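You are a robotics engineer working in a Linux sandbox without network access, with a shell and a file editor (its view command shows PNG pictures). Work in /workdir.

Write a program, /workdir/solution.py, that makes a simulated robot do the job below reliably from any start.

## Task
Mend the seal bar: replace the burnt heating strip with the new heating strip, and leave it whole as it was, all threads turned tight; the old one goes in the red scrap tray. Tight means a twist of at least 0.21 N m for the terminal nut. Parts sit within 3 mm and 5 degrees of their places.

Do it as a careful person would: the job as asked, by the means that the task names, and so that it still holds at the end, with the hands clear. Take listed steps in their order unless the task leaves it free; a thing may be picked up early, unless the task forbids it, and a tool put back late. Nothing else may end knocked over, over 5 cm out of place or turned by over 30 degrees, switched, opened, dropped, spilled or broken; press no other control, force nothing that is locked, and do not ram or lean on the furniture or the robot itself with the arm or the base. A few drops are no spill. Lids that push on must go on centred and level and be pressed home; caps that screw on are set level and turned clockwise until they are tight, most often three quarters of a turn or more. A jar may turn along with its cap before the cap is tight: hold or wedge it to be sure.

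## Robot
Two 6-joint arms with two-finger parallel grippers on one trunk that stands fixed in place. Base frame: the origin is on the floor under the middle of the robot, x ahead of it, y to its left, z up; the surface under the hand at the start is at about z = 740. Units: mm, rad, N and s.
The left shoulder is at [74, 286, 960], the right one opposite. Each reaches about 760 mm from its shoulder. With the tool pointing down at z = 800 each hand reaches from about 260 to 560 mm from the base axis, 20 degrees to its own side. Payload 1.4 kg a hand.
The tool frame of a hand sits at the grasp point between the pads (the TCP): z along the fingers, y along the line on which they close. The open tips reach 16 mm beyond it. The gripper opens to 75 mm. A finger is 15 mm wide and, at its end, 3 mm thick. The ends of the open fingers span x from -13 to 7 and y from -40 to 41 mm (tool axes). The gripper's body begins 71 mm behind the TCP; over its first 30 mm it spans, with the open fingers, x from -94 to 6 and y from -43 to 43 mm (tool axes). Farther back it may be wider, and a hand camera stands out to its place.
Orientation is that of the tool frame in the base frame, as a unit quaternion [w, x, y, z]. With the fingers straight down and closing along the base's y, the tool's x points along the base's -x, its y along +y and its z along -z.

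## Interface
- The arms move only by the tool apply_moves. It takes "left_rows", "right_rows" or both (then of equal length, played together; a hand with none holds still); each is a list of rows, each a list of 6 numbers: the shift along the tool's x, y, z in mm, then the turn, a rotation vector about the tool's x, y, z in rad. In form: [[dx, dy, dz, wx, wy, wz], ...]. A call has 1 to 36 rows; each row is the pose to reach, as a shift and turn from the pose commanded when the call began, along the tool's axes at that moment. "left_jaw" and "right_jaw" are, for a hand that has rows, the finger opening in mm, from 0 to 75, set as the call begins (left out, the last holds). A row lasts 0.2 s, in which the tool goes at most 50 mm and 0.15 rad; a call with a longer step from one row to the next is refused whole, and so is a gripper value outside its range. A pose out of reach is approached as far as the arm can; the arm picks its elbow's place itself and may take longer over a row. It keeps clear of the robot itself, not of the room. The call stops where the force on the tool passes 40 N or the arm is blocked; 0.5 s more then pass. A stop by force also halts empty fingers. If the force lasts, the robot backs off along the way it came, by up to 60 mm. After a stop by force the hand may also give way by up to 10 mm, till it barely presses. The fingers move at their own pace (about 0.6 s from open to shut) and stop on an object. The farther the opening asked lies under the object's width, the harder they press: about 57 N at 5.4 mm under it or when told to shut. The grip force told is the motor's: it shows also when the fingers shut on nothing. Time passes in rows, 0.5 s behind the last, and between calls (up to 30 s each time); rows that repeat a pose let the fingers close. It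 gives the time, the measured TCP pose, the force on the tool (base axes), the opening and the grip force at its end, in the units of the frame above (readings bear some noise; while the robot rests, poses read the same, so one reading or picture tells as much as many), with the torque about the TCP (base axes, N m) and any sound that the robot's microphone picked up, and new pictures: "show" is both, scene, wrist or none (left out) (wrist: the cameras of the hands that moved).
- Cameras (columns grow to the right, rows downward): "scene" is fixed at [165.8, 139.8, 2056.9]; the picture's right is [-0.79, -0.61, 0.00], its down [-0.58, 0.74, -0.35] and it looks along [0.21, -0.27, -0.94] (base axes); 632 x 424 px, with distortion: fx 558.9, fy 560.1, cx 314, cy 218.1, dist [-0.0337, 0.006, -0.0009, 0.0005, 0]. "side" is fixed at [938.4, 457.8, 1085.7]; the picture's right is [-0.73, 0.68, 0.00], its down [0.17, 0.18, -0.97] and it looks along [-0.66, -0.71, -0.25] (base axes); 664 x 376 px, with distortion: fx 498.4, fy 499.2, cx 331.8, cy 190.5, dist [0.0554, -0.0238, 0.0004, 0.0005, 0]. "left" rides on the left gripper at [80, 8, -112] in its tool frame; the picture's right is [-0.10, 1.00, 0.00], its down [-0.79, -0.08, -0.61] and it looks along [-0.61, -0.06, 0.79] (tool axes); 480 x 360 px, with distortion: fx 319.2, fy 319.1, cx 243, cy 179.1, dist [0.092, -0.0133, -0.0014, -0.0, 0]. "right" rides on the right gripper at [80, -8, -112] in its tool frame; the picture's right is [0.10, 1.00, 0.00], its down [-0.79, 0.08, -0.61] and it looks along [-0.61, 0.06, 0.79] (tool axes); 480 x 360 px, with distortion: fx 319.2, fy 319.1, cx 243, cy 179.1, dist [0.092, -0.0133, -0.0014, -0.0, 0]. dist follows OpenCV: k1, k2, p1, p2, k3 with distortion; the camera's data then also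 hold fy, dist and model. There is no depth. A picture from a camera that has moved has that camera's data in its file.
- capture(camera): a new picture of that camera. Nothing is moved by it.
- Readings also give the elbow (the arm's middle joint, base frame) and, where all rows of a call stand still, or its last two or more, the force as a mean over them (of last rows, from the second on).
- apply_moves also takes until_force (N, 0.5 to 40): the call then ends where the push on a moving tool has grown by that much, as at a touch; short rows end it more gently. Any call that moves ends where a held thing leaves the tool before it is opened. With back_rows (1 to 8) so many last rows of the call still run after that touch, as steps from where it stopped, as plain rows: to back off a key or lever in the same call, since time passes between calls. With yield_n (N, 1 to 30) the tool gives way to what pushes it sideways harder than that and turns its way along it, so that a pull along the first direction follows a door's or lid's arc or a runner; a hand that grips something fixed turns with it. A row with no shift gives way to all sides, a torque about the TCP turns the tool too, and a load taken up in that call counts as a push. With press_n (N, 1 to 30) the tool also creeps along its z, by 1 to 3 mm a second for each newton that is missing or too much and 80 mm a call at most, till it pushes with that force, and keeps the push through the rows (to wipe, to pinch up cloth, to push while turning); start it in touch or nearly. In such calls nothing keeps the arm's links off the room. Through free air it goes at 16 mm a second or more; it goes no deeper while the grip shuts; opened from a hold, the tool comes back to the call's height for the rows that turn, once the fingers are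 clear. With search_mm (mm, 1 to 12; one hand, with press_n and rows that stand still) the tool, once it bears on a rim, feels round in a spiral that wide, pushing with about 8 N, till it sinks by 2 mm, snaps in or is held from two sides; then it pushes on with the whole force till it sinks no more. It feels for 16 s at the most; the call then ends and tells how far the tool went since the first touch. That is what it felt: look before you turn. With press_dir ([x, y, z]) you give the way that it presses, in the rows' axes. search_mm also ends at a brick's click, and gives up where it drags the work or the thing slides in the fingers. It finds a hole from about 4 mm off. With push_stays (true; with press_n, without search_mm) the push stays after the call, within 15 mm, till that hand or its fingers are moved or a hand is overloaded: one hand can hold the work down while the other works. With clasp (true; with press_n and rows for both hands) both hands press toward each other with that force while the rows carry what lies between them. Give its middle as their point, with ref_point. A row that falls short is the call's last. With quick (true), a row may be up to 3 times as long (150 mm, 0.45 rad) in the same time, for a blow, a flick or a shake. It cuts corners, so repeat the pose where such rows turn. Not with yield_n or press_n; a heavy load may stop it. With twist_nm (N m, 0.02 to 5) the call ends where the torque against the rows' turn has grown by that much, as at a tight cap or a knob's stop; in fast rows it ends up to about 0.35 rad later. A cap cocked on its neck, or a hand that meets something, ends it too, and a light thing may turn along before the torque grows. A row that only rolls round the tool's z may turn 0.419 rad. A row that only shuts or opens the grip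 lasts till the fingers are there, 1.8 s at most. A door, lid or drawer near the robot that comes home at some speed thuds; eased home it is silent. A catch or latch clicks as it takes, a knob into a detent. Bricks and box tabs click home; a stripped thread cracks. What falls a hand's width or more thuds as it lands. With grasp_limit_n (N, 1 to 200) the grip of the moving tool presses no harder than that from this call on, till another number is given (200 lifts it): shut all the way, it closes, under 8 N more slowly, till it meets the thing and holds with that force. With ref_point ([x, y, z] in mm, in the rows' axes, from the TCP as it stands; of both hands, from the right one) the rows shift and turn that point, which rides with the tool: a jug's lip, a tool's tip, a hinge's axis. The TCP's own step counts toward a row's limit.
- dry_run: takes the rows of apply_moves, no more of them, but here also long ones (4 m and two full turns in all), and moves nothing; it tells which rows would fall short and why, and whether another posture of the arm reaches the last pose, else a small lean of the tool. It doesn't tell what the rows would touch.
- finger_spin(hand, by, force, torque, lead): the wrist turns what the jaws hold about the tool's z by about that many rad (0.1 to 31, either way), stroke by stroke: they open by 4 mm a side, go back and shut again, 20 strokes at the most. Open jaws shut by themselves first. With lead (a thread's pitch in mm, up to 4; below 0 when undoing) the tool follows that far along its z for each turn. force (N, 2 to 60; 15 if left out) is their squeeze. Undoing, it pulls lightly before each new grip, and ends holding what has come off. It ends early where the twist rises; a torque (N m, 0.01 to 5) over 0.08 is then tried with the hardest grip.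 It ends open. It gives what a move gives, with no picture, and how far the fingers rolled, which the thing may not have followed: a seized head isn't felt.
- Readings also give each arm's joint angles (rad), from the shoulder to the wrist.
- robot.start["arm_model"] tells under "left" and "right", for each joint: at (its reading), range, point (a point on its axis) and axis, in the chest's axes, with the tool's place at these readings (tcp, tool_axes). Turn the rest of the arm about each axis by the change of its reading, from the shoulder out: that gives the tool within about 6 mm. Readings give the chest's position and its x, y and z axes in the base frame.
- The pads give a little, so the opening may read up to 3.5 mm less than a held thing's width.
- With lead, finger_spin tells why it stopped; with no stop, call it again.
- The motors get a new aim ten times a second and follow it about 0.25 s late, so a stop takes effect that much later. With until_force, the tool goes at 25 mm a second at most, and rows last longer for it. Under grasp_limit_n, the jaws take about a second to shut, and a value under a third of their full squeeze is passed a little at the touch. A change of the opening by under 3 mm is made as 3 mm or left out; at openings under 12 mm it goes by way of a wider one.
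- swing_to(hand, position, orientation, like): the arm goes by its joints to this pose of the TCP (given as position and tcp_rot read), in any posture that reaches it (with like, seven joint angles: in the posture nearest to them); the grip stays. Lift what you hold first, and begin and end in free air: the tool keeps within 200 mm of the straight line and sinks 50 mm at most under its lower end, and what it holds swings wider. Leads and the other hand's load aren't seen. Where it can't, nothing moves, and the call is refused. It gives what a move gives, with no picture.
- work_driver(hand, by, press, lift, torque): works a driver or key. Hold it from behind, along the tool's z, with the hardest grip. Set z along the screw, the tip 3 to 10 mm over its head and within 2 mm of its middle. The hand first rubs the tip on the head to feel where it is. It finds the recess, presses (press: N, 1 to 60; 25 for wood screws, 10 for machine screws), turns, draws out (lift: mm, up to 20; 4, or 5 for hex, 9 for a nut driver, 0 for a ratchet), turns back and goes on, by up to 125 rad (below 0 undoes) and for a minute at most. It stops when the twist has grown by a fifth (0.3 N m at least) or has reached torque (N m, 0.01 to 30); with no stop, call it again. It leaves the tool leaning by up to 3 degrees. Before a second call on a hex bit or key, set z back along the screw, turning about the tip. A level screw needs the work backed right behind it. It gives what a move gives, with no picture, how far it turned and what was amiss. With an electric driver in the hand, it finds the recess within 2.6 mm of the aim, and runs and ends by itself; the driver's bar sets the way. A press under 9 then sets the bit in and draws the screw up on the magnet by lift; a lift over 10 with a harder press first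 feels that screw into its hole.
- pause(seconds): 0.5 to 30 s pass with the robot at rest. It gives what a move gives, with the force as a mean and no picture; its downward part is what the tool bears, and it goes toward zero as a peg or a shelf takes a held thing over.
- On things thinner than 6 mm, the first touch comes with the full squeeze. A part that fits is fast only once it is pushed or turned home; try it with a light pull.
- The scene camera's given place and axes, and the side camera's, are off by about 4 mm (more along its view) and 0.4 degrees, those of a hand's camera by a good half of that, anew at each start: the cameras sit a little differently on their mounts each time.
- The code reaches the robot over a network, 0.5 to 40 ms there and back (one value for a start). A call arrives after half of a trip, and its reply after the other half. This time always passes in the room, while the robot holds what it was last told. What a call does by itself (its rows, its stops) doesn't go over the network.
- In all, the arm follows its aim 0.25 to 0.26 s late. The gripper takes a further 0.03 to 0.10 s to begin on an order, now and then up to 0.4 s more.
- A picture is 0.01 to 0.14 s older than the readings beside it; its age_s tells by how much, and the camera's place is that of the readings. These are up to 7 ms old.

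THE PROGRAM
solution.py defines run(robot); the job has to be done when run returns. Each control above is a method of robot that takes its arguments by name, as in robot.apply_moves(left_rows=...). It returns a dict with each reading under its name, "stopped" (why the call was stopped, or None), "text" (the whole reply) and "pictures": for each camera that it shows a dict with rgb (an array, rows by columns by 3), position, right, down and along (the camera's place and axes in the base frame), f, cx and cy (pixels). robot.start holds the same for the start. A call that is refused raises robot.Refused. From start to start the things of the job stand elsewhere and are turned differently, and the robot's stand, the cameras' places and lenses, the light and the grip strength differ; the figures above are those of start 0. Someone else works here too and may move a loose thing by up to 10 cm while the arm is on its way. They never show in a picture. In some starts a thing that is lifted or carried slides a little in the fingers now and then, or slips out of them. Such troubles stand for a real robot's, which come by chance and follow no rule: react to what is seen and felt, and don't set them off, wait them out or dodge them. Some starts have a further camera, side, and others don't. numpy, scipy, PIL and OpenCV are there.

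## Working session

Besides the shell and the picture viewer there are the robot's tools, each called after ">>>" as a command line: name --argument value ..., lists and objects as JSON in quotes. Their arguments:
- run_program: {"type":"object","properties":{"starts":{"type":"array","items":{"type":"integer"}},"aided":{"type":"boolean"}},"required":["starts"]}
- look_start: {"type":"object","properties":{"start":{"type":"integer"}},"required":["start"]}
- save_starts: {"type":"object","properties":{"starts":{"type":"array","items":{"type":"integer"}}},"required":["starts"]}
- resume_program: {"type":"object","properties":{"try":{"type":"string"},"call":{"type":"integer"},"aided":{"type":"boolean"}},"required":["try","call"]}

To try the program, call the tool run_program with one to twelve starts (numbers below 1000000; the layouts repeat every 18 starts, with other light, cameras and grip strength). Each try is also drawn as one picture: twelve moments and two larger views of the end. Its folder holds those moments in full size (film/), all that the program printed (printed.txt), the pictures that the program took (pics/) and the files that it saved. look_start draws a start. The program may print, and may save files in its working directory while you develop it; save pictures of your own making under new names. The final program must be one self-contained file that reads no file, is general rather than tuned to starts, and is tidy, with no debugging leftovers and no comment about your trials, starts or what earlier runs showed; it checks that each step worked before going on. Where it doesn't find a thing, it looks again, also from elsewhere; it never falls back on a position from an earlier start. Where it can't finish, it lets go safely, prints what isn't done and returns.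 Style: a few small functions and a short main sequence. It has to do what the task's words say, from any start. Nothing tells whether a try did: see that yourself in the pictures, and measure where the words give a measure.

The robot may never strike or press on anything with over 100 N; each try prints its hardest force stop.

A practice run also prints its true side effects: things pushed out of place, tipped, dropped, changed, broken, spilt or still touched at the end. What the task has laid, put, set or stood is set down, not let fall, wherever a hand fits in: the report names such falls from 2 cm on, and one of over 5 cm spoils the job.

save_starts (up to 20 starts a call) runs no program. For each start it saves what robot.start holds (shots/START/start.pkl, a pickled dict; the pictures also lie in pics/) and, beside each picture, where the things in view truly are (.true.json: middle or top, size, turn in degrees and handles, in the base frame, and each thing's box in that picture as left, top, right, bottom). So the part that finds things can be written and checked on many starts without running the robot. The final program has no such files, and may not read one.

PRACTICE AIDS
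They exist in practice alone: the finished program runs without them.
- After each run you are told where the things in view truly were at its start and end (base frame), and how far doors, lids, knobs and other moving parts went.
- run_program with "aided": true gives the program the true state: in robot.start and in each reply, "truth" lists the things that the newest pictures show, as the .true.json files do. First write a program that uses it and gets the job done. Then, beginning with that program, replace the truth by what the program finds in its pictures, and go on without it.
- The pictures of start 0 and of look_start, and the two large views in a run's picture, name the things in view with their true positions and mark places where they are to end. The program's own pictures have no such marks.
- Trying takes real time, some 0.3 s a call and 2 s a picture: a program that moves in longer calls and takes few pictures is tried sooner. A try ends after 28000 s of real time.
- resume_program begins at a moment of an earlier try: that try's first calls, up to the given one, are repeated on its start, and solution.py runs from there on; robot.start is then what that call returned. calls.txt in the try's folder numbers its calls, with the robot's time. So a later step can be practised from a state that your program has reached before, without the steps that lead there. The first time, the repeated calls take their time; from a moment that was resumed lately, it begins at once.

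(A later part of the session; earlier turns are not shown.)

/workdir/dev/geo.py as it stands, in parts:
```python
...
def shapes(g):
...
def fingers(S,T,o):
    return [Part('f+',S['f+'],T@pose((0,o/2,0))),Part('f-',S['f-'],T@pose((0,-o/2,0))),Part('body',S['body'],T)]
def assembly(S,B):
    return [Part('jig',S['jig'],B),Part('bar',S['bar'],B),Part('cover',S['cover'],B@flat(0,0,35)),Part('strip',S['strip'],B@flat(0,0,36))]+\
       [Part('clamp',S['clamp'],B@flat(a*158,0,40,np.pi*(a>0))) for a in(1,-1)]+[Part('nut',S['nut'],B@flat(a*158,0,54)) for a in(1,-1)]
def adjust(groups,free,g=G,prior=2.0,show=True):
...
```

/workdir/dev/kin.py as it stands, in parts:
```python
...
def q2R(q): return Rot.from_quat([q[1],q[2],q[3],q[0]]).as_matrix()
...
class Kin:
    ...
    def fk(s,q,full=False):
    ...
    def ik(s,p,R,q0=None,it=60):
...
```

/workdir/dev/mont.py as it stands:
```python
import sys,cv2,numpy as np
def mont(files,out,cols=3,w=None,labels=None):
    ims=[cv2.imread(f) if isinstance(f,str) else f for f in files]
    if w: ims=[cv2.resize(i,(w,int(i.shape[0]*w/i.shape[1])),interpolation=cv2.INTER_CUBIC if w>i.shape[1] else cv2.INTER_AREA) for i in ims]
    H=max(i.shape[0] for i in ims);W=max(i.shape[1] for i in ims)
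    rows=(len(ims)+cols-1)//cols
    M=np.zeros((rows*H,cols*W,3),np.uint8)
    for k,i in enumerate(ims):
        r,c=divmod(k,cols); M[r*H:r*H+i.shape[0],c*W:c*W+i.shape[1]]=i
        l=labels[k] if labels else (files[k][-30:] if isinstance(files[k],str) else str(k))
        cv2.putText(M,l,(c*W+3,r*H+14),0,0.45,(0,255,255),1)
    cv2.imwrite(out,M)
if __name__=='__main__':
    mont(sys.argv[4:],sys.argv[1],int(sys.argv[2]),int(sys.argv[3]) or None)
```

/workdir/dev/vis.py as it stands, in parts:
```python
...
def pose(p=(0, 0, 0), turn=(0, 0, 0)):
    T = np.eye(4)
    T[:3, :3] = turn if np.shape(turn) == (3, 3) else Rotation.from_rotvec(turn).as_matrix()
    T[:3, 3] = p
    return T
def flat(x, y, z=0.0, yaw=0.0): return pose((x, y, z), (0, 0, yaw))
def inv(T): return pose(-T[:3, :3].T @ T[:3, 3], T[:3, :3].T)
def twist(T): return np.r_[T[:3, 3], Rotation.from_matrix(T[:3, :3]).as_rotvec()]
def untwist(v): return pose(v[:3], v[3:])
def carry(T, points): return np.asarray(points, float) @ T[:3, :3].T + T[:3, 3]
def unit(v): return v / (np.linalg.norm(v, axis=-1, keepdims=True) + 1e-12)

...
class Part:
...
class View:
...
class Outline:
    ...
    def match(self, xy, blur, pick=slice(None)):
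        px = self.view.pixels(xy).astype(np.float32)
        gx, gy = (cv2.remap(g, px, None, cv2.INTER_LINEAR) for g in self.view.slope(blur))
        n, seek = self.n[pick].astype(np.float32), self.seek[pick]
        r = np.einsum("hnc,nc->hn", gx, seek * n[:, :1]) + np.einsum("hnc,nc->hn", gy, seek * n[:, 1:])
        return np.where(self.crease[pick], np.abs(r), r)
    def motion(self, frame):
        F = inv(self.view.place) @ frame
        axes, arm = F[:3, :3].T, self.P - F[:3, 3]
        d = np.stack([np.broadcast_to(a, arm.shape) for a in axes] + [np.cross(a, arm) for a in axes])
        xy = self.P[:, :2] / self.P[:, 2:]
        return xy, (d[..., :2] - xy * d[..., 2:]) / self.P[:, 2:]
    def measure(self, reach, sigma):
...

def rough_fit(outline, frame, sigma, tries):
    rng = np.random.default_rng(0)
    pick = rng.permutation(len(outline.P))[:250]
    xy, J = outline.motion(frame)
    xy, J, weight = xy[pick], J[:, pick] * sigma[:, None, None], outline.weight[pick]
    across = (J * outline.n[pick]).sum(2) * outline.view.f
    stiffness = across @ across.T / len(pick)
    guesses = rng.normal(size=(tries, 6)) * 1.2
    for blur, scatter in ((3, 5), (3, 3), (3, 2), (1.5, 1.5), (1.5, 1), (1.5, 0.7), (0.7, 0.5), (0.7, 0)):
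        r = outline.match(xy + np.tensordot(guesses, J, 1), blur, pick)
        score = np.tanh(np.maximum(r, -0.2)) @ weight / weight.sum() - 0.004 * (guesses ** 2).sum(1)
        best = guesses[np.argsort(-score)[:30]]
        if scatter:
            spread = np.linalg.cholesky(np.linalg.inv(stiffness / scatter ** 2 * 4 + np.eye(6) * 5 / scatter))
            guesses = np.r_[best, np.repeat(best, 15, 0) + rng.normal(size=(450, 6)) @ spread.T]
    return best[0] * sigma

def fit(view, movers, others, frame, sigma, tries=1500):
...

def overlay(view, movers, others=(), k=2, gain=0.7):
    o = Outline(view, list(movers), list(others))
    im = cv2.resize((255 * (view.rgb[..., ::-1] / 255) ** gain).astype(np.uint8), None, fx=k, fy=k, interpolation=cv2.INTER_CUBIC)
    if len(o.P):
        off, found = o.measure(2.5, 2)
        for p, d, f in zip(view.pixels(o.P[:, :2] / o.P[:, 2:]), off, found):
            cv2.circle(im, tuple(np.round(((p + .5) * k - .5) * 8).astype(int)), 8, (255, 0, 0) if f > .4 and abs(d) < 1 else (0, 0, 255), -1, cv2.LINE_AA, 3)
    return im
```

View /workdir/view/b.png

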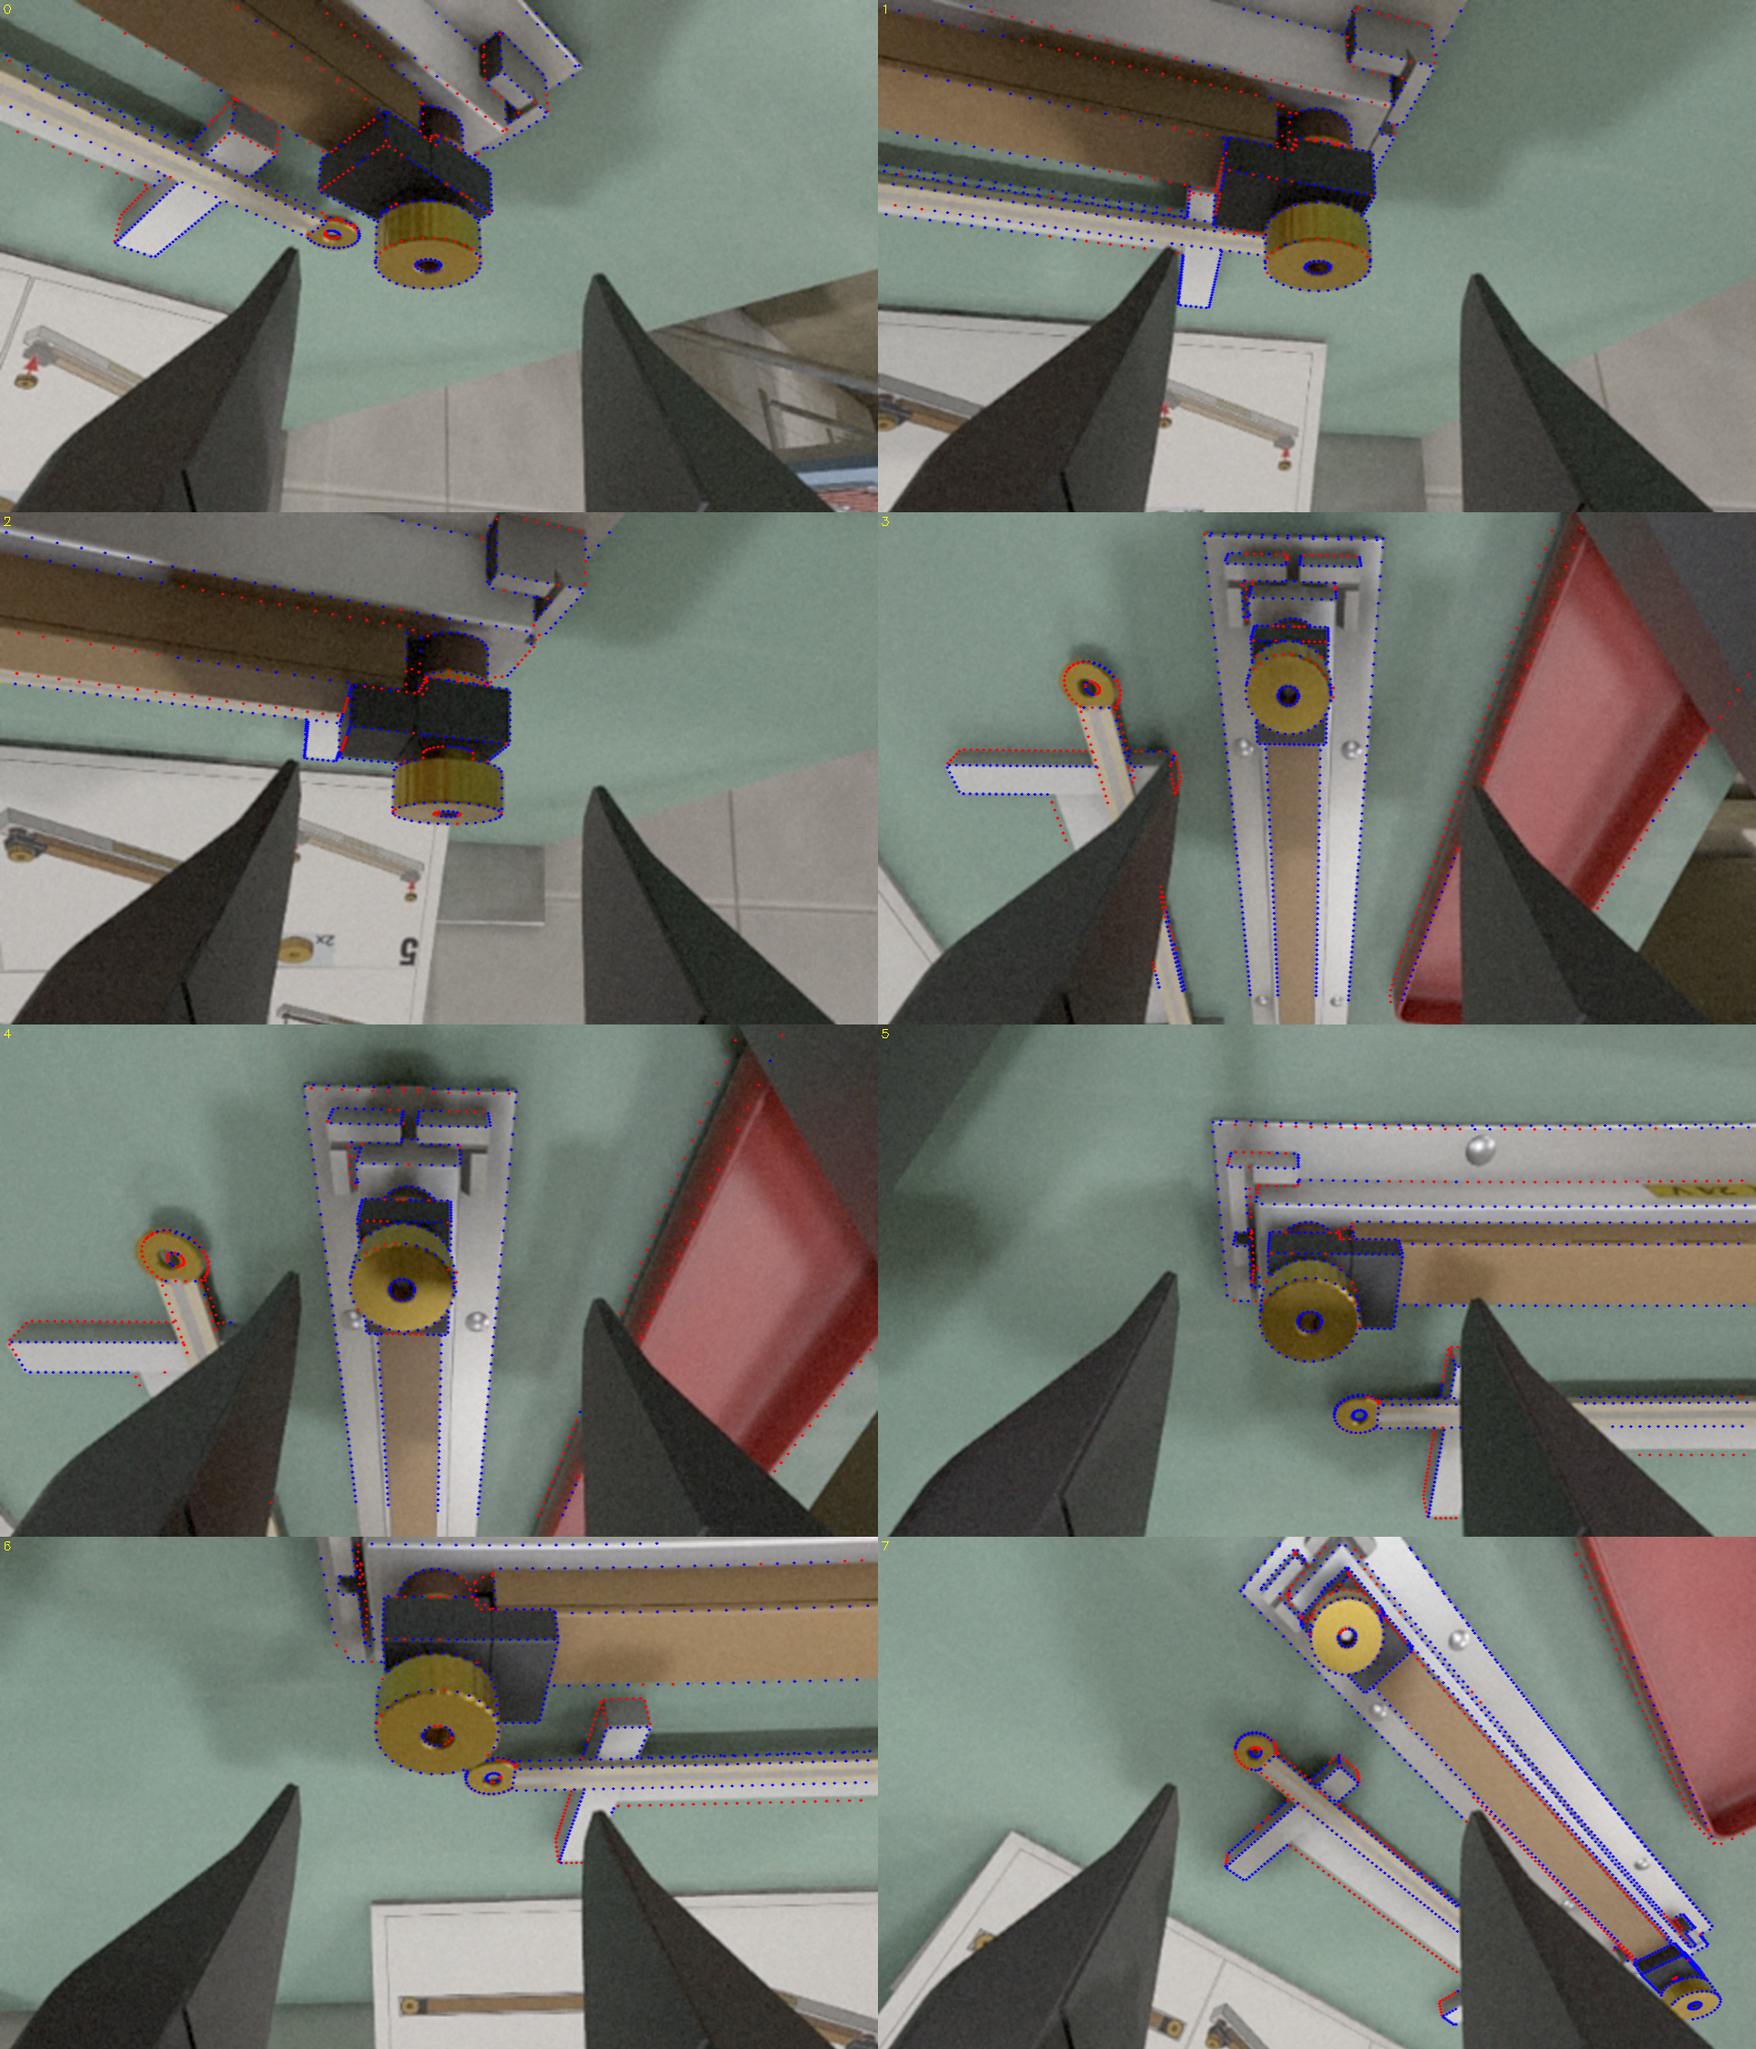

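```bash
cd /workdir; python3 - <<'E'
import json
g=json.load(open('dev/geo.json'))
g.update(lx0=-13,lx1=13,lx2=26,lz1=3.5,rmy=15,rmz=2,eh=3.6,ez0=1,ez1=3,rx0=102,bz=26,post_r=10,nz0=5,nhub=7,ty=7)
json.dump(g,open('dev/geo.json','w'))
E
cat > dev/t7.py <<'E'
import sys;sys.path.insert(0,'dev')
from geo import *
from kin import *
from mont import mont
import pickle,time
np.set_printoptions(suppress=True,linewidth=200)
L=[l for l in pickle.load(open('runs/002_start4/log.pkl','rb'))]
obs=[l['r'] for l in L if 't' in l['r'] and 'right' in l['r']['pictures'] and l['tag'] not in('leaf','leaf2')]
B=flat(368.4,-135.1,740,np.radians(-135));h='right';K=Kin(L[0]['r'],h)
views=[View(r['pictures'][h]) for r in obs];C0=[v.place.copy() for v in views]
TC=[inv(pose(r[h+'_position'],q2R(r[h+'_tcp_rot'])))@c for r,c in zip(obs,C0)]
TCm=TC[0]@untwist(np.mean([twist(inv(TC[0])@t) for t in TC],0));TCt=pose((2.6,-1,-1.4))@TCm
for it in range(4):
    S=shapes(G);groups=[];D=[]
    for i,(v,r) in enumerate(zip(views,obs)):
        A=assembly(S,B)
        O=[Part('strip',S['strip'],flat(443,-176,754,np.radians(-134))),Part('rest',S['rest'],flat(461,-194,740,np.radians(-134))),Part('tray',S['tray'],flat(215,-108,740,np.radians(-142)))]
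        T=v.place@inv(TCt);F=fingers(S,T,75)
        M,share,info=fit(v,A,O+F,T,[8,8,8,3,3,3] if it==0 else [3,3,3,1,1,1],3000 if it==0 else 0)
        v.place=inv(M)@v.place;T=v.place@inv(TCt);F=fingers(S,T,75)
        T0=C0[i]@inv(TCm);q,_=K.ik(T0[:3,3],T0[:3,:3],np.array(r[h+'_joint angles'])[J])
        groups.append((v,A,O+F,T,[20,20,20,5,5,5],np.zeros(6)))
        for k in(0,1):
            M,sh,_=fit(v,[O[k]],A+F+[O[1-k]],O[k].place,[2,2,.1,.05,.05,1],100);O[k].place=M@O[k].place
            groups.append((v,[O[k]],A+F+[O[1-k]],O[k].place,[2,2,.1,.05,.05,1],np.zeros(6)))
        D.append((q,np.r_[T[:3,3]-T0[:3,3],twist(T@inv(T0))[3:]],share,np.sqrt(np.diag(np.linalg.inv(info+1e-6*np.eye(6))))))
    adjust(groups,'px py bz kz kx0 kx1 kx2 ky0 ky1 ky2 post_r lz1 nz0 nh ty ez0 ez1 eh rx0 rmy rmz lx0 lx2 ly nr by cy cx'.split())
W=np.array([1,1,1,200,200,200.])
Js=[K.fk(q,True)[2] for q,*_ in D]
A=np.vstack([np.c_[Jm,np.eye(6)[:,:3]]*W[:,None] for Jm in Js]);b=np.concatenate([d[1]*W for d in D])
x=np.linalg.solve(A.T@A+np.diag([1]*6+[.3]*3),A.T@b);print(np.degrees(x[:6]).round(2),x[6:].round(1))
qp=None
for (q,d,sh,sd),Jm in zip(D,Js):
    r=d-np.c_[Jm,np.eye(6)[:,:3]]@x
    print('res',r[:3].round(1),np.degrees(r[3:]).round(1),'joint',np.degrees(np.linalg.solve(Jm,r)).round(2),'dir',np.sign((q-(q if qp is None else qp)).round(2)).astype(int),round(sh,2),'sd',sd[:3].round(2),np.degrees(sd[3:]).round(2));qp=q
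E
python3 dev/t7.py
```

```text
mad 0.37 px=189.5(0.1) py=33.5(0.0) bz=25.9(0.1) kz=18.7(0.1) kx0=161.5(0.2) kx1=178.7(0.2) kx2=184.0(0.1) ky0=19.3(0.1) ky1=24.8(0.1) ky2=2.6(0.2) post_r=10.0(0.1) lz1=3.9(0.1) nz0=5.0(0.1) nh=3.4(0.1) ty=7.0(0.0) ez0=1.0(0.2) ez1=2.9(0.1) eh=3.1(0.1) rx0=102.2(0.1) rmy=14.7(0.2) rmz=2.6(0.3) lx0=-12.2(0.1) lx2=26.5(0.1) ly=12.7(0.0) nr=13.8(0.0) by=15.6(0.1) cy=10.6(0.0) cx=144.1(0.2)
mad 0.29 px=189.5(0.1) py=33.4(0.0) bz=25.9(0.1) kz=18.8(0.1) kx0=161.6(0.1) kx1=178.7(0.2) kx2=184.0(0.1) ky0=19.3(0.1) ky1=24.7(0.1) ky2=2.5(0.2) post_r=9.9(0.1) lz1=4.1(0.1) nz0=5.1(0.1) nh=3.4(0.1) ty=7.0(0.0) ez0=0.9(0.2) ez1=2.7(0.1) eh=2.9(0.1) rx0=102.2(0.1) rmy=14.4(0.2) rmz=2.8(0.2) lx0=-12.0(0.1) lx2=26.7(0.1) ly=12.7(0.0) nr=13.8(0.0) by=15.5(0.1) cy=10.5(0.0) cx=144.2(0.1)
mad 0.29 px=189.5(0.1) py=33.4(0.0) bz=25.8(0.1) kz=18.8(0.1) kx0=161.6(0.1) kx1=178.7(0.2) kx2=184.0(0.1) ky0=19.4(0.1) ky1=24.7(0.1) ky2=2.5(0.2) post_r=9.9(0.1) lz1=4.1(0.1) nz0=5.1(0.1) nh=3.4(0.1) ty=6.9(0.0) ez0=0.9(0.2) ez1=2.6(0.1) eh=2.7(0.1) rx0=102.2(0.1) rmy=14.0(0.2) rmz=2.9(0.2) lx0=-12.0(0.1) lx2=26.8(0.1) ly=12.7(0.0) nr=13.8(0.0) by=15.5(0.1) cy=10.5(0.0) cx=144.2(0.1)
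mad 0.29 px=189.5(0.1) py=33.4(0.0) bz=25.8(0.1) kz=18.8(0.1) kx0=161.6(0.2) kx1=178.7(0.2) kx2=184.0(0.1) ky0=19.4(0.1) ky1=24.7(0.1) ky2=2.5(0.2) post_r=9.9(0.1) lz1=4.2(0.1) nz0=5.1(0.1) nh=3.4(0.1) ty=6.9(0.0) ez0=0.9(0.2) ez1=2.5(0.1) eh=2.7(0.1) rx0=102.2(0.1) rmy=13.8(0.2) rmz=2.9(0.2) lx0=-12.0(0.1) lx2=26.8(0.1) ly=12.7(0.0) nr=13.8(0.0) by=15.4(0.1) cy=10.5(0.0) cx=144.1(0.1)
[-0.92  0.43 -0.15 -0.78 -1.29  3.8 ] [-5.6 -2.4  1.6]
res [-0.8 -0.1 -0.9] [ 0.4 -0.6 -0. ] joint [-0.19 -0.76  0.93 -0.83 -0.35 -0.15] dir [0 0 0 0 0 0] 0.94 sd [0.58 0.69 1.31] [0.21 0.2  0.05]
res [-0.2  1.2  0.5] [-0.2 -0.3 -0.2] joint [ 0.27 -0.14  0.04 -0.11  0.27  0.49] dir [ 1  1 -1  1  0  1] 0.85 sd [1.66 1.79 1.08] [0.39 0.38 0.12]
res [-0.7  2.2  1.2] [-0.  -0.2  0.1] joint [ 0.4  -0.13 -0.11  0.06  0.07  0.27] dir [-1 -1  1 -1  1  1] 0.86 sd [0.43 0.93 0.22] [0.21 0.12 0.06]
res [ 1.1 -0.1  0.8] [ 0.1  0.1 -0.2] joint [-0.13  0.2  -0.47  0.36 -0.1   0.08] dir [ 1  1  1 -1  1  1] 0.85 sd [0.29 0.75 0.2 ] [0.24 0.14 0.09]
res [ 0.6 -1.3 -0.8] [-0.  -0.4 -0.3] joint [-0.14 -0.3   0.59 -0.63  0.24  0.11] dir [ 1  1 -1  1 -1 -1] 0.93 sd [1.62 0.36 0.77] [0.17 0.37 0.06]
res [ 1.4 -0.7 -0.1] [-0.3 -0.4 -0.2] joint [-0.02  0.02 -0.04 -0.15  0.45  0.16] dir [ 1  1 -1  1  0  1] 0.85 sd [0.74 0.26 0.64] [0.16 0.3  0.1 ]
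res [ 0.2 -2.3 -0.4] [-0.5 -0.  -0.1] joint [-0.09 -0.04  0.15  0.12  0.39 -0.13] dir [ 0  0  1 -1 -1  1] 0.78 sd [0.32 0.16 0.52] [0.14 0.23 0.2 ]
res [-1.8 -0.8 -1.1] [-0.4  0.2  0.3] joint [ 0.09 -0.03  0.19  0.22  0.09 -0.29] dir [-1 -1  1 -1 -1  0] 0.82 sd [0.26 0.12 0.41] [0.12 0.22 0.16]
res [-2.3 -1.5  0.2] [0.1 0.1 0.7] joint [-0.06 -0.71  1.2  -0.67 -0.42 -0.67] dir [ 1  1 -1  1  1  1] 0.75 sd [0.35 0.19 0.49] [0.29 0.3  0.22]
res [-1.   0.5  0.7] [-0.2 -0.  -0.2] joint [ 0.18  0.03 -0.23  0.47  0.22  0.38] dir [ 1  1 -1  1  1  1] 0.7 sd [0.33 0.19 0.45] [0.29 0.31 0.16]
res [-1.1  0.4 -1.7] [-0.7 -0.3 -0.7] joint [ 0.37  0.75 -0.86  1.15  0.92  1.14] dir [ 1 -1  1 -1  1  1] 0.63 sd [0.21 0.17 0.35] [0.41 0.33 0.2 ]
res [ 0.8 -0.3 -0.1] [-0.3 -0.1  0. ] joint [ 0.12  0.18 -0.12 -0.03  0.35  0.08] dir [-1 -1  1  1 -1 -1] 0.9 sd [0.44 0.26 0.52] [0.14 0.2  0.06]
res [ 0.9 -0.9  0.3] [-0.5  0.1  0.1] joint [ 0.04  0.38 -0.39  0.31  0.45 -0.02] dir [ 0  1  1 -1  0  0] 0.85 sd [0.27 0.13 0.37] [0.12 0.18 0.07]
res [1.2 1.2 1.3] [1.  0.3 0.1] joint [-0.48  0.33 -0.53  0.33 -1.04 -0.62] dir [-1 -1  1 -1  0  1] 0.79 sd [0.42 0.18 0.44] [0.17 0.23 0.1 ]
res [ 0.4  0.7 -0.1] [ 1.  -0.1  0.2] joint [-0.59 -0.39  0.32 -0.59 -1.01 -0.61] dir [ 1 -1  1 -1  1  1] 0.76 sd [0.21 0.11 0.42] [0.2  0.25 0.11]
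res [-0.5  1.   0.6] [-0.  -0.7 -0. ] joint [ 0.31 -0.75  0.45 -0.37  0.12  0.33] dir [-1  1 -1  1 -1 -1] 0.81 sd [0.37 0.37 0.63] [0.13 0.13 0.04]
```

```bash
cd /workdir; python3 - <<'E'
s=open('dev/vis.py').read()
a=s.index('def rough_fit');b=s.index('def overlay')
s=s[:a]+'''def leeway(*sigma):
    return np.diag(np.square(np.multiply(sigma, [1, 1, 1, *[np.pi / 180] * 3]))) + 1e-12 * np.eye(6)

def rough_fit(outline, frame, root, tries):
    rng = np.random.default_rng(0)
    pick = rng.permutation(len(outline.P))[:250]
    xy, J = outline.motion(frame)
    xy, J, weight = xy[pick], np.tensordot(root.T, J[:, pick], 1), outline.weight[pick]
    across = (J * outline.n[pick]).sum(2) * outline.view.f
    stiffness = across @ across.T / len(pick)
    guesses = np.r_[np.zeros((1, 6)), rng.normal(size=(tries, 6)) * 1.2]
    for blur, scatter in ((3, 5), (3, 3), (3, 2), (1.5, 1.5), (1.5, 1), (1.5, 0.7), (0.7, 0.5), (0.7, 0)):
        r = outline.match(xy + np.tensordot(guesses, J, 1), blur, pick)
        score = np.tanh(np.maximum(r, -0.2)) @ weight / weight.sum() - 0.004 * (guesses ** 2).sum(1)
        best = guesses[np.argsort(-score)[:30]]
        if scatter:
            spread = np.linalg.cholesky(np.linalg.inv(stiffness / scatter ** 2 * 4 + np.eye(6) * 5 / scatter))
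            guesses = np.r_[best, np.repeat(best, 15, 0) + rng.normal(size=(450, 6)) @ spread.T]
    return root @ best[0]

def fit(view, movers, others, frame, doubt, tries=600):
    "Returns the motion (base frame) that lays the movers' outline on the picture, the share found and the information."
    x, share, info, prior = np.zeros(6), 0.0, np.zeros((6, 6)), np.linalg.inv(doubt)
    for reach in ([0, 0] if tries else []) + [4, 3, 2.5, 2.5]:
        moved = frame @ untwist(x) @ inv(frame)
        outline = Outline(view, [Part(p.name, p.solids, moved @ p.place) for p in movers], others)
        if len(outline.P) < 12:
            return np.eye(4), 0.0, np.zeros((6, 6))
        here = frame @ pose(x[:3])
        if not reach:
            x += rough_fit(outline, here, np.linalg.cholesky(doubt) * (0.4 if x.any() else 1), tries)
            continue
        offset, found = outline.measure(reach, reach / 1.5)
        J = (outline.motion(here)[1] * outline.n).sum(2).T * view.f
        step = np.zeros(6)
        for _ in range(6):
            w = outline.weight * found / (1 + ((offset - J @ step) / (reach / 4)) ** 2)
            info = J.T @ (J * w[:, None])
            step = np.linalg.solve(info + prior, J.T @ (w * offset) - prior @ x)
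        x += step
        share = (outline.weight * found * (np.abs(offset - J @ step) < 1.2)).sum() / outline.weight.sum()
    return frame @ untwist(x) @ inv(frame), share, info

'''+s[b:]
open('dev/vis.py','w').write(s)
E
cat > dev/core.py <<'E'
import pickle, time
from geo import *
np.set_printoptions(suppress=True, linewidth=200)
S = shapes(G)
deg = np.radians
JOINTS = [0, 1, 3, 4, 5, 6]
SLACK = np.array([4, 10, 9, 6, 7, 4]) * 1e-3

def spin(axis, angle):
    K = np.array([[0, -axis[2], axis[1]], [axis[2], 0, -axis[0]], [-axis[1], axis[0], 0]])
    return np.eye(3) + np.sin(angle) * K + (1 - np.cos(angle)) * K @ K
def gap(A, B): return np.r_[A[:3, 3] - B[:3, 3], Rotation.from_matrix(A[:3, :3] @ B[:3, :3].T).as_rotvec()]
def nudge(T, v): return pose(T[:3, 3] + v[:3], untwist(v)[:3, :3] @ T[:3, :3])
def hand(p, heading, lean=0.0):
    return pose(p, (0, 0, heading)) @ pose(turn=(0, np.pi - lean, 0))
def up(T, dz): return pose((0, 0, dz)) @ T

class Logged:
    def __init__(s, robot):
        s.robot, s.start, s.Refused, s.log, s.n = robot, robot.start, robot.Refused, [dict(call='start', r=robot.start)], 0
    def __getattr__(s, name):
        def f(**kw):
            r = getattr(s.robot, name)(**kw); s.n += 1
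            s.log.append(dict(call=name, kw=kw, r=r, n=s.n)); return r
        return f
    def save(s): pickle.dump(s.log, open('log.pkl', 'wb'))

class Arm:
    def __init__(self, robot, side):
        self.robot, self.side = robot, side
        model = robot.start["arm_model"][side]
        chest = pose(robot.start["chest position"], Rotation.from_matrix(np.transpose(robot.start["chest axes"])).as_matrix())
        self.rest, self.limits = np.array(model["at"])[JOINTS], np.array(model["range"])[JOINTS]
        self.axes = unit(np.array(model["axis"])[JOINTS] @ chest[:3, :3].T)
        self.points = carry(chest, np.array(model["point"])[JOINTS])
        self.tool = chest @ pose(model["tcp"], Rotation.from_matrix(np.transpose(model["tool_axes"])).as_matrix())
        self.sightings, self.weights = [], np.zeros(0)
        self.read(robot.start)
        self.aim = self.q.copy()
        self.mount = inv(self.reading) @ View(robot.start["pictures"][side]).place
    def chain(self, q):
        T, axes, points = np.eye(4), [], []
        for axis, point, angle in zip(self.axes, self.points, q - self.rest):
            axes.append(T[:3, :3] @ axis)
            points.append(T[:3, :3] @ point + T[:3, 3])
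            R = spin(axis, angle)
            T = T @ pose(point - R @ point, R)
        T = T @ self.tool
        return T, np.r_[np.cross(axes, T[:3, 3] - np.array(points)).T, np.transpose(axes)]
    def solve(self, goal, q):
        scale = np.array([1, 1, 1, 200, 200, 200.0])
        for _ in range(40):
            T, J = self.chain(q)
            miss, J = gap(goal, T) * scale, J * scale[:, None]
            if np.linalg.norm(miss) < 0.02:
                break
            step = np.linalg.solve(J.T @ J + 9 * np.eye(6), J.T @ miss)
            q = np.clip(q + step * min(1, 0.4 / np.abs(step).max()), *self.limits.T)
        return q, np.linalg.norm(miss)
    def read(self, reply):
        self.reply = reply
        get = lambda name: np.array(reply[f"{self.side}_{name}"], float)
        self.reading = pose(get("position"), Rotation.from_quat(np.roll(get("tcp_rot"), -1)).as_matrix())
        self.q = self.solve(self.reading, get("joint angles")[JOINTS])[0]
        self.force, self.moment, self.opening = get("ft_force"), get("moment"), float(get("opening"))
        self.grip = float(get("grasp_force"))
    def _state(self, q, age):
        T, J = self.chain(q)
        stand = np.eye(6)
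        stand[:3, 3:] = np.cross(np.eye(3), T[:3, 3] - [400, 0, 780]).T
        return q, age, J, stand
    @staticmethod
    def _kinship(a, b):
        apart = np.sum((a[0] - b[0]) ** 2)
        joints = deg([1, 1, 1, 2, 2.5, 3]) ** 2 + deg([0.15, 0.3, 0.3, 0.4, 0.4, 0.4]) ** 2 * np.exp(-apart / 1.0)
        joints += deg([0.1, 0.08, 0.08, 0.15, 0.25, 0.25]) ** 2 * np.exp(-apart / 0.1) * 0.7 ** abs(a[1] - b[1])
        return (a[2] * joints) @ b[2].T + a[3] @ leeway(8, 8, 4, 0.1, 0.1, 1) @ b[3].T
    def error(self, q):
        here = self._state(q, len(self.sightings) - 0.5)
        if not self.sightings:
            return np.zeros(6), self._kinship(here, here)
        k = np.hstack([self._kinship(here, s[0]) for s in self.sightings])
        return k @ self.weights, self._kinship(here, here) - k @ self.inverse @ k.T
    def learn(self, true, info):
        noise = np.linalg.inv(info + np.linalg.inv(leeway(50, 50, 50, 10, 10, 10))) + leeway(0.1, 0.1, 0.1, 0.05, 0.05, 0.05)
        self.sightings.append((self._state(self.q, len(self.sightings)), gap(true, self.reading), noise))
        K = np.block([[self._kinship(a[0], b[0]) + (a[2] if a is b else 0) for b in self.sightings] for a in self.sightings])
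        self.inverse = np.linalg.inv(K)
        self.weights = self.inverse @ np.concatenate([s[1] for s in self.sightings])
    def where(self): return nudge(self.reading, self.error(self.q)[0])
    def joints_for(self, goal, q):
        q, miss = self.solve(goal, q)
        for _ in range(2):
            q, miss = self.solve(nudge(goal, -self.error(q)[0]), q)
        if miss > 1: raise RuntimeError(f"out of reach {goal[:3,3]} {miss} {q}")
        return q
    def send(self, path, jaw=None, **options):
        start = inv(self.chain(self.aim)[0])
        options[f"{self.side}_rows"] = [twist(start @ self.chain(q)[0]).tolist() for q in path]
        if jaw is not None:
            options[f"{self.side}_jaw"] = float(jaw)
        self.read(self.robot.apply_moves(**options))
        self.aim = self.q.copy() if self.reply["stopped"] else path[-1]
        if self.reply["stopped"] or 'reach' in self.reply['text']: print('STOPPED', self.reply['stopped'], [k for k in self.reply if 'reach' in k])
        return self.reply
    def track(self, goals, pace=30.0, turn=0.1):
        T, q, path = self.where(), self.q, []
        for goal in goals:
            v = gap(goal, T)
            count = int(max(np.linalg.norm(v[:3]) / pace, np.linalg.norm(v[3:]) / turn)) + 1
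            for k in range(1, count + 1):
                q = self.joints_for(nudge(T, v * k / count), q)
                path.append(q)
            T = goal
        return np.array(path)
    def led(self, path):
        "Adds to each joint the lead that its friction asks for."
        lead, last, out = np.clip(self.aim - self.q, -SLACK, SLACK), self.q, []
        for q in path:
            step = q - last
            lead = np.clip(lead + step * 12, -SLACK, SLACK)
            out.append(q + lead); last = q
        return out
    def move(self, *goals, pace=30.0, turn=0.1, free=True, **options):
        path = self.led(self.track(goals, pace, turn))
        while len(path) > 36:
            self.send(path[:36], options.get('jaw')); path = path[36:]
        self.send(path, **options)
        if free:
            self.aim = self.q + np.clip(self.aim - self.q, -1.5 * SLACK, 1.5 * SLACK)
    def settle(self, goal, within=0.4, rounds=6, talk=False):
        target = self.joints_for(goal, self.q)
        was = np.zeros(6)
        for k in range(rounds):
            miss = gap(goal, self.where())
            if talk: print('   settle', miss[:3].round(1), np.degrees(miss[3:]).round(1), 'e', ((target - self.q) * 1e3).round(1), 'lag', ((self.aim - self.q) * 1e3).round(1))
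            if np.linalg.norm(miss[:3]) < within and np.linalg.norm(miss[3:]) < 0.012:
                return True
            e = target - self.q
            lag = self.aim - self.q
            way = np.sign(e) * (np.abs(e) > 0.0006)
            lead = np.where(way == 0, lag * 0.7, way * np.maximum(lag * way, SLACK * 0.8))
            self.send([self.q + lead + e * np.abs(way)])
        return False
    def body(self, T=None):
        return fingers(S, self.where() if T is None else T, self.opening)
    def picture(self):
        return View(self.robot.capture(camera=self.side)["pictures"][self.side], self.where() @ self.mount)
    def find_fingers(self, view):
        T = self.where()
        parts = self.body(T)
        moved, share, _ = fit(view, parts[:2], parts[2:], pose(view.place[:3, 3], T[:3, :3]), leeway(2.5, 2.5, 2.5, 0.2, 0.2, 0.2))
        print('fingers', twist(inv(T) @ moved @ T).round(2), round(share, 2))
        self.mount = inv(moved @ T) @ view.place
        view.place = T @ self.mount
    def look(self, fixed, others=(), view=None):
        view = view or self.picture()
        T, doubt = self.where(), self.error(self.q)[1]
        moved, share, info = fit(view, fixed, list(others) + self.body(T), pose(T[:3, 3]), doubt * 2 + leeway(.5, .5, .5, .2, .2, .2), 600 if len(self.sightings) > 1 else 3000)
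        d = gap(inv(moved) @ T, T)
        if share > 0.4:
            self.learn(inv(moved) @ T, info)
        view.place = self.where() @ self.mount
        print(f'look n={self.robot.n} share {share:.2f} surprise', d[:3].round(1), np.degrees(d[3:]).round(1), 'sd', np.sqrt(np.diag(doubt))[:3].round(1))
        cv2.imwrite(f'ov_{self.robot.n:03d}.png', overlay(view, list(fixed) + list(others), self.body(), 2))
        return view
    def tell(self, tag, goal=None):
        w = self.where(); m = gap(w, goal) if goal is not None else np.r_[w[:3, 3], 0, 0, 0]
        print(f"{tag:10s} n={self.robot.n} t={self.reply['t']:.0f}", m[:3].round(1), np.degrees(m[3:]).round(1), 'F', self.force, 'M', self.moment, 'jaw', self.opening, self.grip)

def truth(r, name, near=None):
    T = [t for t in r['truth'] if t['name'] == name]
    if near is not None: T.sort(key=lambda t: np.linalg.norm(np.array(t['centre'][:2]) - near[:2]))
    return T[0] if T else None
def brief(t): return t and (t['centre'], t['yaw'], t['tilt'])
def extra(r): return {k: v for k, v in r.items() if k not in ('text', 'truth', 'pictures', 'chest position', 'chest axes') and not k.startswith(('left_', 'right_')) and 'joints allow' not in k}
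E
cat > solution.py <<'E'
import sys,os,time
sys.path.insert(0,'/workdir/dev')
from core import *
def run(robot):
    robot=Logged(robot)
    try:
        A=Arm(robot,'right')
        B=flat(368.4,-135.1,740,deg(-135));W=assembly(S,B)
        n=carry(B,[158,0,0])
        A.move(hand(n+[0,0,170],deg(10)));v=A.picture();A.find_fingers(v);A.look(W,view=v)
        A.move(hand(n+[0,0,120],deg(-45)));A.look(W)
        A.move(hand(n+[0,0,110],deg(45)));A.look(W)
        g=hand(n+[0,0,60+14],deg(0))
        A.move(up(g,25),jaw=50);A.settle(up(g,25),talk=True);A.look(W)
        A.move(g,pace=8);A.settle(g,talk=True);A.look(W);A.settle(g,talk=True);A.tell('at',g)
        for k in range(5):
            r=robot.finger_spin(hand='right',by=-6.28,force=25,lead=-1.0);A.read(r);print(extra(r));A.tell('spun',g)
            r=robot.capture(camera='right');print(brief(truth(r,'terminal nut',n)))
            if A.grip>5: break
        print(A.reply['text'])
    finally:
        robot.save()
E
```

```text
(no output)
```

>>> run_program --starts '[4]' --aided true

```text
start 4: the program ran to its end; ended at 335 s after 38 calls; force stops 0; side effects: none; picture: runs/004_start4/film.png
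truly, at the start (base frame, mm): new heating strip middle [443.0, -176.0, 756.0], turned -134.0 degrees; non-stick cover middle [368.0, -135.0, 775.0], turned -135.0 degrees; end clamp middle [475.0, -29.0, 787.0], turned -135.0 degrees; end clamp middle [262.0, -242.0, 787.0], turned 45.0 degrees; terminal nut middle [480.0, -23.0, 802.0], turned -135.0 degrees; terminal nut middle [257.0, -247.0, 802.0], turned -135.0 degrees; scrap top [215.0, -108.0, 744.0], turned -142.0 degrees; seal bar middle [368.0, -135.0, 775.0], turned -135.0 degrees; red scrap tray middle [215.0, -108.0, 752.0], turned -142.0 degrees; strip rest middle [461.0, -194.0, 747.0], turned -134.0 degrees; leaflet middle [606.0, -345.0, 873.0], turned -132.0 degrees; figure seven type block middle [104.0, -525.0, 761.0], turned -135.0 degrees; type tray middle [16.0, -473.0, 746.0], turned -135.0 degrees; figure two type block middle [22.0, -514.0, 761.0], turned -135.0 degrees; figure four type block middle [68.0, -561.0, 761.0], turned -135.0 degrees
truly, at the end (base frame, mm): new heating strip middle [443.0, -176.0, 756.0], turned -134.0 degrees; non-stick cover middle [370.0, -133.0, 775.0], turned -135.0 degrees; end clamp middle [475.0, -28.0, 787.0], turned -135.0 degrees; end clamp middle [255.0, -255.0, 787.0], turned -104.0 degrees; terminal nut middle [480.0, -23.0, 802.0], turned -135.0 degrees; terminal nut middle [257.0, -247.0, 804.0], turned -148.0 degrees; burnt heating strip middle [368.0, -135.0, 778.0], turned -135.0 degrees; scrap top [215.0, -108.0, 744.0], turned -142.0 degrees; red scrap tray middle [215.0, -108.0, 752.0], turned -142.0 degrees; seal bar middle [369.0, -135.0, 775.0], turned -135.0 degrees; strip rest middle [461.0, -194.0, 747.0], turned -134.0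 degrees; figure seven type block middle [104.0, -525.0, 761.0], turned -135.0 degrees; type tray middle [16.0, -473.0, 746.0], turned -135.0 degrees; leaflet middle [606.0, -345.0, 873.0], turned -132.0 degrees; figure four type block middle [68.0, -561.0, 761.0], turned -135.0 degrees
 e [-0.7 -3.5  6.2 -4.8  0.3 -0. ] lag [  2.5 -11.5  -1.   -1.3  -5.3   2.2]
   settle [-0.7  0.1  0. ] [-0.1  0.2  0.2] e [ 2.4  1.7 -1.3  3.8  1.1 -0.9] lag [-0.8 -9.8  5.9 -1.  -2.9  0.7]
   settle [ 0.7  0.3 -0. ] [ 0.2 -0.2 -0.1] e [-2.1 -1.8  1.4 -4.4 -3.2  0.5] lag [ 1.1  6.2 -5.8  0.4  2.4 -2.7]
at         n=28 t=25 [ 0.1 -0.  -0.4] [ 0.1 -0.1 -0.2] F [ 2.2  0.4 -0.4] M [-0.01 -0.01 -0.02] jaw 49.9 0.0
{'stopped': None, 't': 98.2, 'fingers rolled': -1.641, 'strokes': 4}
spun       n=29 t=98 [ 1.5 -3.2 -5.3] [  0.8   0.5 112.7] F [ 0.9  0.8 -0.1] M [ 0.02  0.01 -0.01] jaw 75.0 0.1
([257.0, -247.0, 802.0], -53.0, 0)
{'stopped': None, 't': 214.5, 'fingers rolled': -3.229, 'strokes': 3}
spun       n=31 t=214 [-0.8  0.3 -2.4] [ -0.9  -2.1 -11.5] F [-0.4 -0.4  1. ] M [ 0.03 -0.02  0.04] jaw 75.0 0.1
([256.0, -247.0, 803.0], 164.0, 0)
{'stopped': 'it turns too hard, or the strokes slip, at about 1.53 N m', 't': 257.4, 'fingers rolled': -0.471, 'strokes': 2}
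spun       n=33 t=257 [ 4.1 -1.3 -4.6] [-3.5 -2.   6.2] F [ 0.9 -0.5 -0.2] M [-0.08 -0.03 -0.06] jaw 75.0 0.1
([257.0, -247.0, 803.0], -168.0, 0)
{'stopped': "the arm was blocked (arm near the robot's body); the commanded pose is now the measured one", 't': 271.9, 'stops so far': 1, 'fingers rolled': -1.92, 'strokes': 2}
spun       n=35 t=272 [-2.7  6.4 -4.7] [ -3.3   1.1 114.6] F [ 0.4 -0.8  0.1] M [0.03 0.01 0.03] jaw 64.8 0.1
([257.0, -248.0, 803.0], -54.0, 0)
{'stopped': None, 't': 335.2, 'stops so far': 1, 'fingers rolled': -4.014, 'strokes': 4}
spun       n=37 t=335 [1.1 0.3 0.4] [ -2.8   0.5 136.1] F [-0.1  0.9 -0.2] M [ 0.   -0.01  0.  ] jaw 75.0 0.0
([257.0, -247.0, 804.0], -148.0, 0)
t: 335.2
left_position: [293.9, 406.4, 964.1]
left_tcp_rot: [-0.006, 0.001, 1.0, 0.005]
left_ft_force: [-0.5, -0.4, 0.2]
left_mean force: [-0.14, 0.18, -0.18]
left_moment: [-0.01, -0.01, 0.02]
left_opening: 75.0
left_grasp_force: 0.0
left_joint angles: [-0.358, 0.106, 0.0, 1.778, 1.264, 1.585, -0.36]
left_elbow: [105.0, 316.8, 1222.9]
right_position: [262.3, -244.3, 812.9]
right_tcp_rot: [0.017, 0.942, -0.335, 0.022]
right_ft_force: [-0.1, 0.9, -0.2]
right_mean force: [-0.11, 0.43, -0.27]
right_moment: [0.0, -0.01, 0.0]
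right_opening: 75.0
right_grasp_force: 0.0
right_joint angles: [0.508, -0.065, 0.0, 2.63, 0.574, 1.625, -1.951]
right_elbow: [63.2, -299.0, 1222.9]
chest position: [-0.0, -0.0, 959.9]
chest axes: [[1.0, 0.0, 0.0], [0.0, 1.0, 0.0], [0.0, 0.0, 1.0]]
stops so far: 1
fingers rolled: -4.014
strokes: 4
```

```bash
cd /workdir; head -32 runs/004_start4/printed.txt; python3 dev/mont.py view/a.png 3 480 $(ls runs/004_start4/pics/*right.png | sort | tail -n 6)
```

```text
fingers [-2.73  1.22  1.67 -0.   -0.   -0.  ] 0.94
look n=2 share 0.84 surprise [-3.8  1.4  2.3] [ 1.5 -0.4 -5.1] sd [13.7 12.1  6.6]
look n=4 share 0.79 surprise [0.4 2.  1.7] [ 0.4 -0.5  0.5] sd [3.  1.9 1.6]
look n=6 share 0.83 surprise [ 0.7 -1.9 -0.7] [-0.4  0.  -0. ] sd [2.6 1.8 1.4]
   settle [2.1 0.5 1.7] [ 0.4 -0.5 -0.2] e [-4.5 -6.3 -3.  -0.9 -5.6 -0.2] lag [-6.   3.7  6.  -6.9  1.4  3.8]
   settle [-0.2  0.5  0.3] [-0.   0.1  0.3] e [ 3.3  0.3 -1.5  2.5  0.2 -2.2] lag [-2.7 -7.7 -8.7 -4.5 -5.4  0.7]
   settle [-0.2 -0.3 -0.4] [-0.1  0.1 -0.1] e [ 0.1  1.6  0.4 -0.4  2.2  2.6] lag [ 3.3 -4.1 -8.3  4.4 -1.8 -0.6]
   settle [-0.3  0.5 -0.2] [ 0.2 -0.1  0.3] e [ 1.  -1.5  2.3 -2.4 -3.3 -4.5] lag [ 3.3  6.5 -4.   1.1  2.3 -1.3]
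   settle [ 0.6 -0.5  0.2] [-0.   0.1 -0.1] e [-2.8  2.3 -3.3  2.2  0.2 -0.2] lag [ 0.5 -5.7  3.9 -2.6 -5.4 -3.4]
   settle [0.8 0.3 0. ] [ 0.1 -0.4 -0. ] e [ 0.2 -3.8  2.6 -5.9 -0.2  0.7] lag [-3.   4.2 -4.6 -1.1 -4.2 -1.5]
look n=14 share 0.83 surprise [ 0.1  0.2 -1.3] [-0.2  0.1  0.2] sd [1.6 1.2 0.9]
   settle [1.7 0.2 0.6] [ 0.1 -0.2 -0. ] e [-0.8  0.3 -4.3 -0.2 -0.3 -0.6] lag [-4.8 10.3  4.7 -6.2 -7.3 -4.6]
   settle [0.7 0.2 1.3] [ 0.1 -0.3  0.1] e [ 0.4 -6.9  0.4  0.4  0.1 -1.5] lag [-4.4 -0.  -6.8 -3.8 -4.7 -6.1]
   settle [-0.6  0.   0.7] [ 0.1 -0.1  0.1] e [ 0.3 -6.1  3.1  0.8 -0.7 -1.5] lag [ -3.1 -14.1  -2.1  -2.2  -4.1  -7.7]
   settle [ 0.8  0.5 -1.1] [-0.   0.1 -0.2] e [ 0.8  7.8 -3.5 -2.1  0.5  4.9] lag [-1.8 -6.3  3.7  2.7 -5.1 -2.7]
   settle [-0.7 -0.7  0.3] [ 0.1 -0.2 -0.1] e [-2.7 -7.7  6.7 -3.2 -0.2 -0.6] lag [ 0.5  0.3 -0.5 -8.  -4.3  2.6]
   settle [-0.5 -0.7  1.1] [-0.  -0.1 -0.2] e [-2.2 -7.3  2.5  3.   1.3  1.9] lag [ -5.4 -15.3   9.7  -5.   -1.5  -1.3]
look n=22 share 0.80 surprise [-0.   0.4  0.2] [0. 0. 0.] sd [0.9 0.7 0.6]
   settle [ 1.   1.1 -0.2] [0.1 0.1 0.2] e [ 2.3  6.4 -6.1  1.2 -2.5 -1. ] lag [-2.3 -9.3  3.   6.9  2.2  2.5]
   settle [ 0.3 -1.  -0.3] [-0.2 -0.  -0.3] e [-2.4  1.5 -0.4 -0.4  3.8  2.3] lag [ 0.8  9.5 -7.6  6.4 -1.8 -0.9]
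   settle [0.9 0.7 0.8] [ 0.1 -0.2  0.1] e [ 1.3 -2.8 -1.6 -0.  -1.3 -0.1] lag [-1.9  6.7 -6.5  4.9  4.3  3.1]
   settle [-0.8 -0.3 -0.5] [ 0.  -0.1 -0. ] e [-0.7 -3.5  6.2 -4.8  0.3 -0. ] lag [  2.5 -11.5  -1.   -1.3  -5.3   2.2]
   settle [-0.7  0.1  0. ] [-0.1  0.2  0.2] e [ 2.4  1.7 -1.3  3.8  1.1 -0.9] lag [-0.8 -9.8  5.9 -1.  -2.9  0.7]
   settle [ 0.7  0.3 -0. ] [ 0.2 -0.2 -0.1] e [-2.1 -1.8  1.4 -4.4 -3.2  0.5] lag [ 1.1  6.2 -5.8  0.4  2.4 -2.7]
at         n=28 t=25 [ 0.1 -0.  -0.4] [ 0.1 -0.1 -0.2] F [ 2.2  0.4 -0.4] M [-0.01 -0.01 -0.02] jaw 49.9 0.0
{'stopped': None, 't': 98.2, 'fingers rolled': -1.641, 'strokes': 4}
spun       n=29 t=98 [ 1.5 -3.2 -5.3] [  0.8   0.5 112.7] F [ 0.9  0.8 -0.1] M [ 0.02  0.01 -0.01] jaw 75.0 0.1
([257.0, -247.0, 802.0], -53.0, 0)
{'stopped': None, 't': 214.5, 'fingers rolled': -3.229, 'strokes': 3}
spun       n=31 t=214 [-0.8  0.3 -2.4] [ -0.9  -2.1 -11.5] F [-0.4 -0.4  1. ] M [ 0.03 -0.02  0.04] jaw 75.0 0.1
([256.0, -247.0, 803.0], 164.0, 0)
{'stopped': 'it turns too hard, or the strokes slip, at about 1.53 N m', 't': 257.4, 'fingers rolled': -0.471, 'strokes': 2}
```

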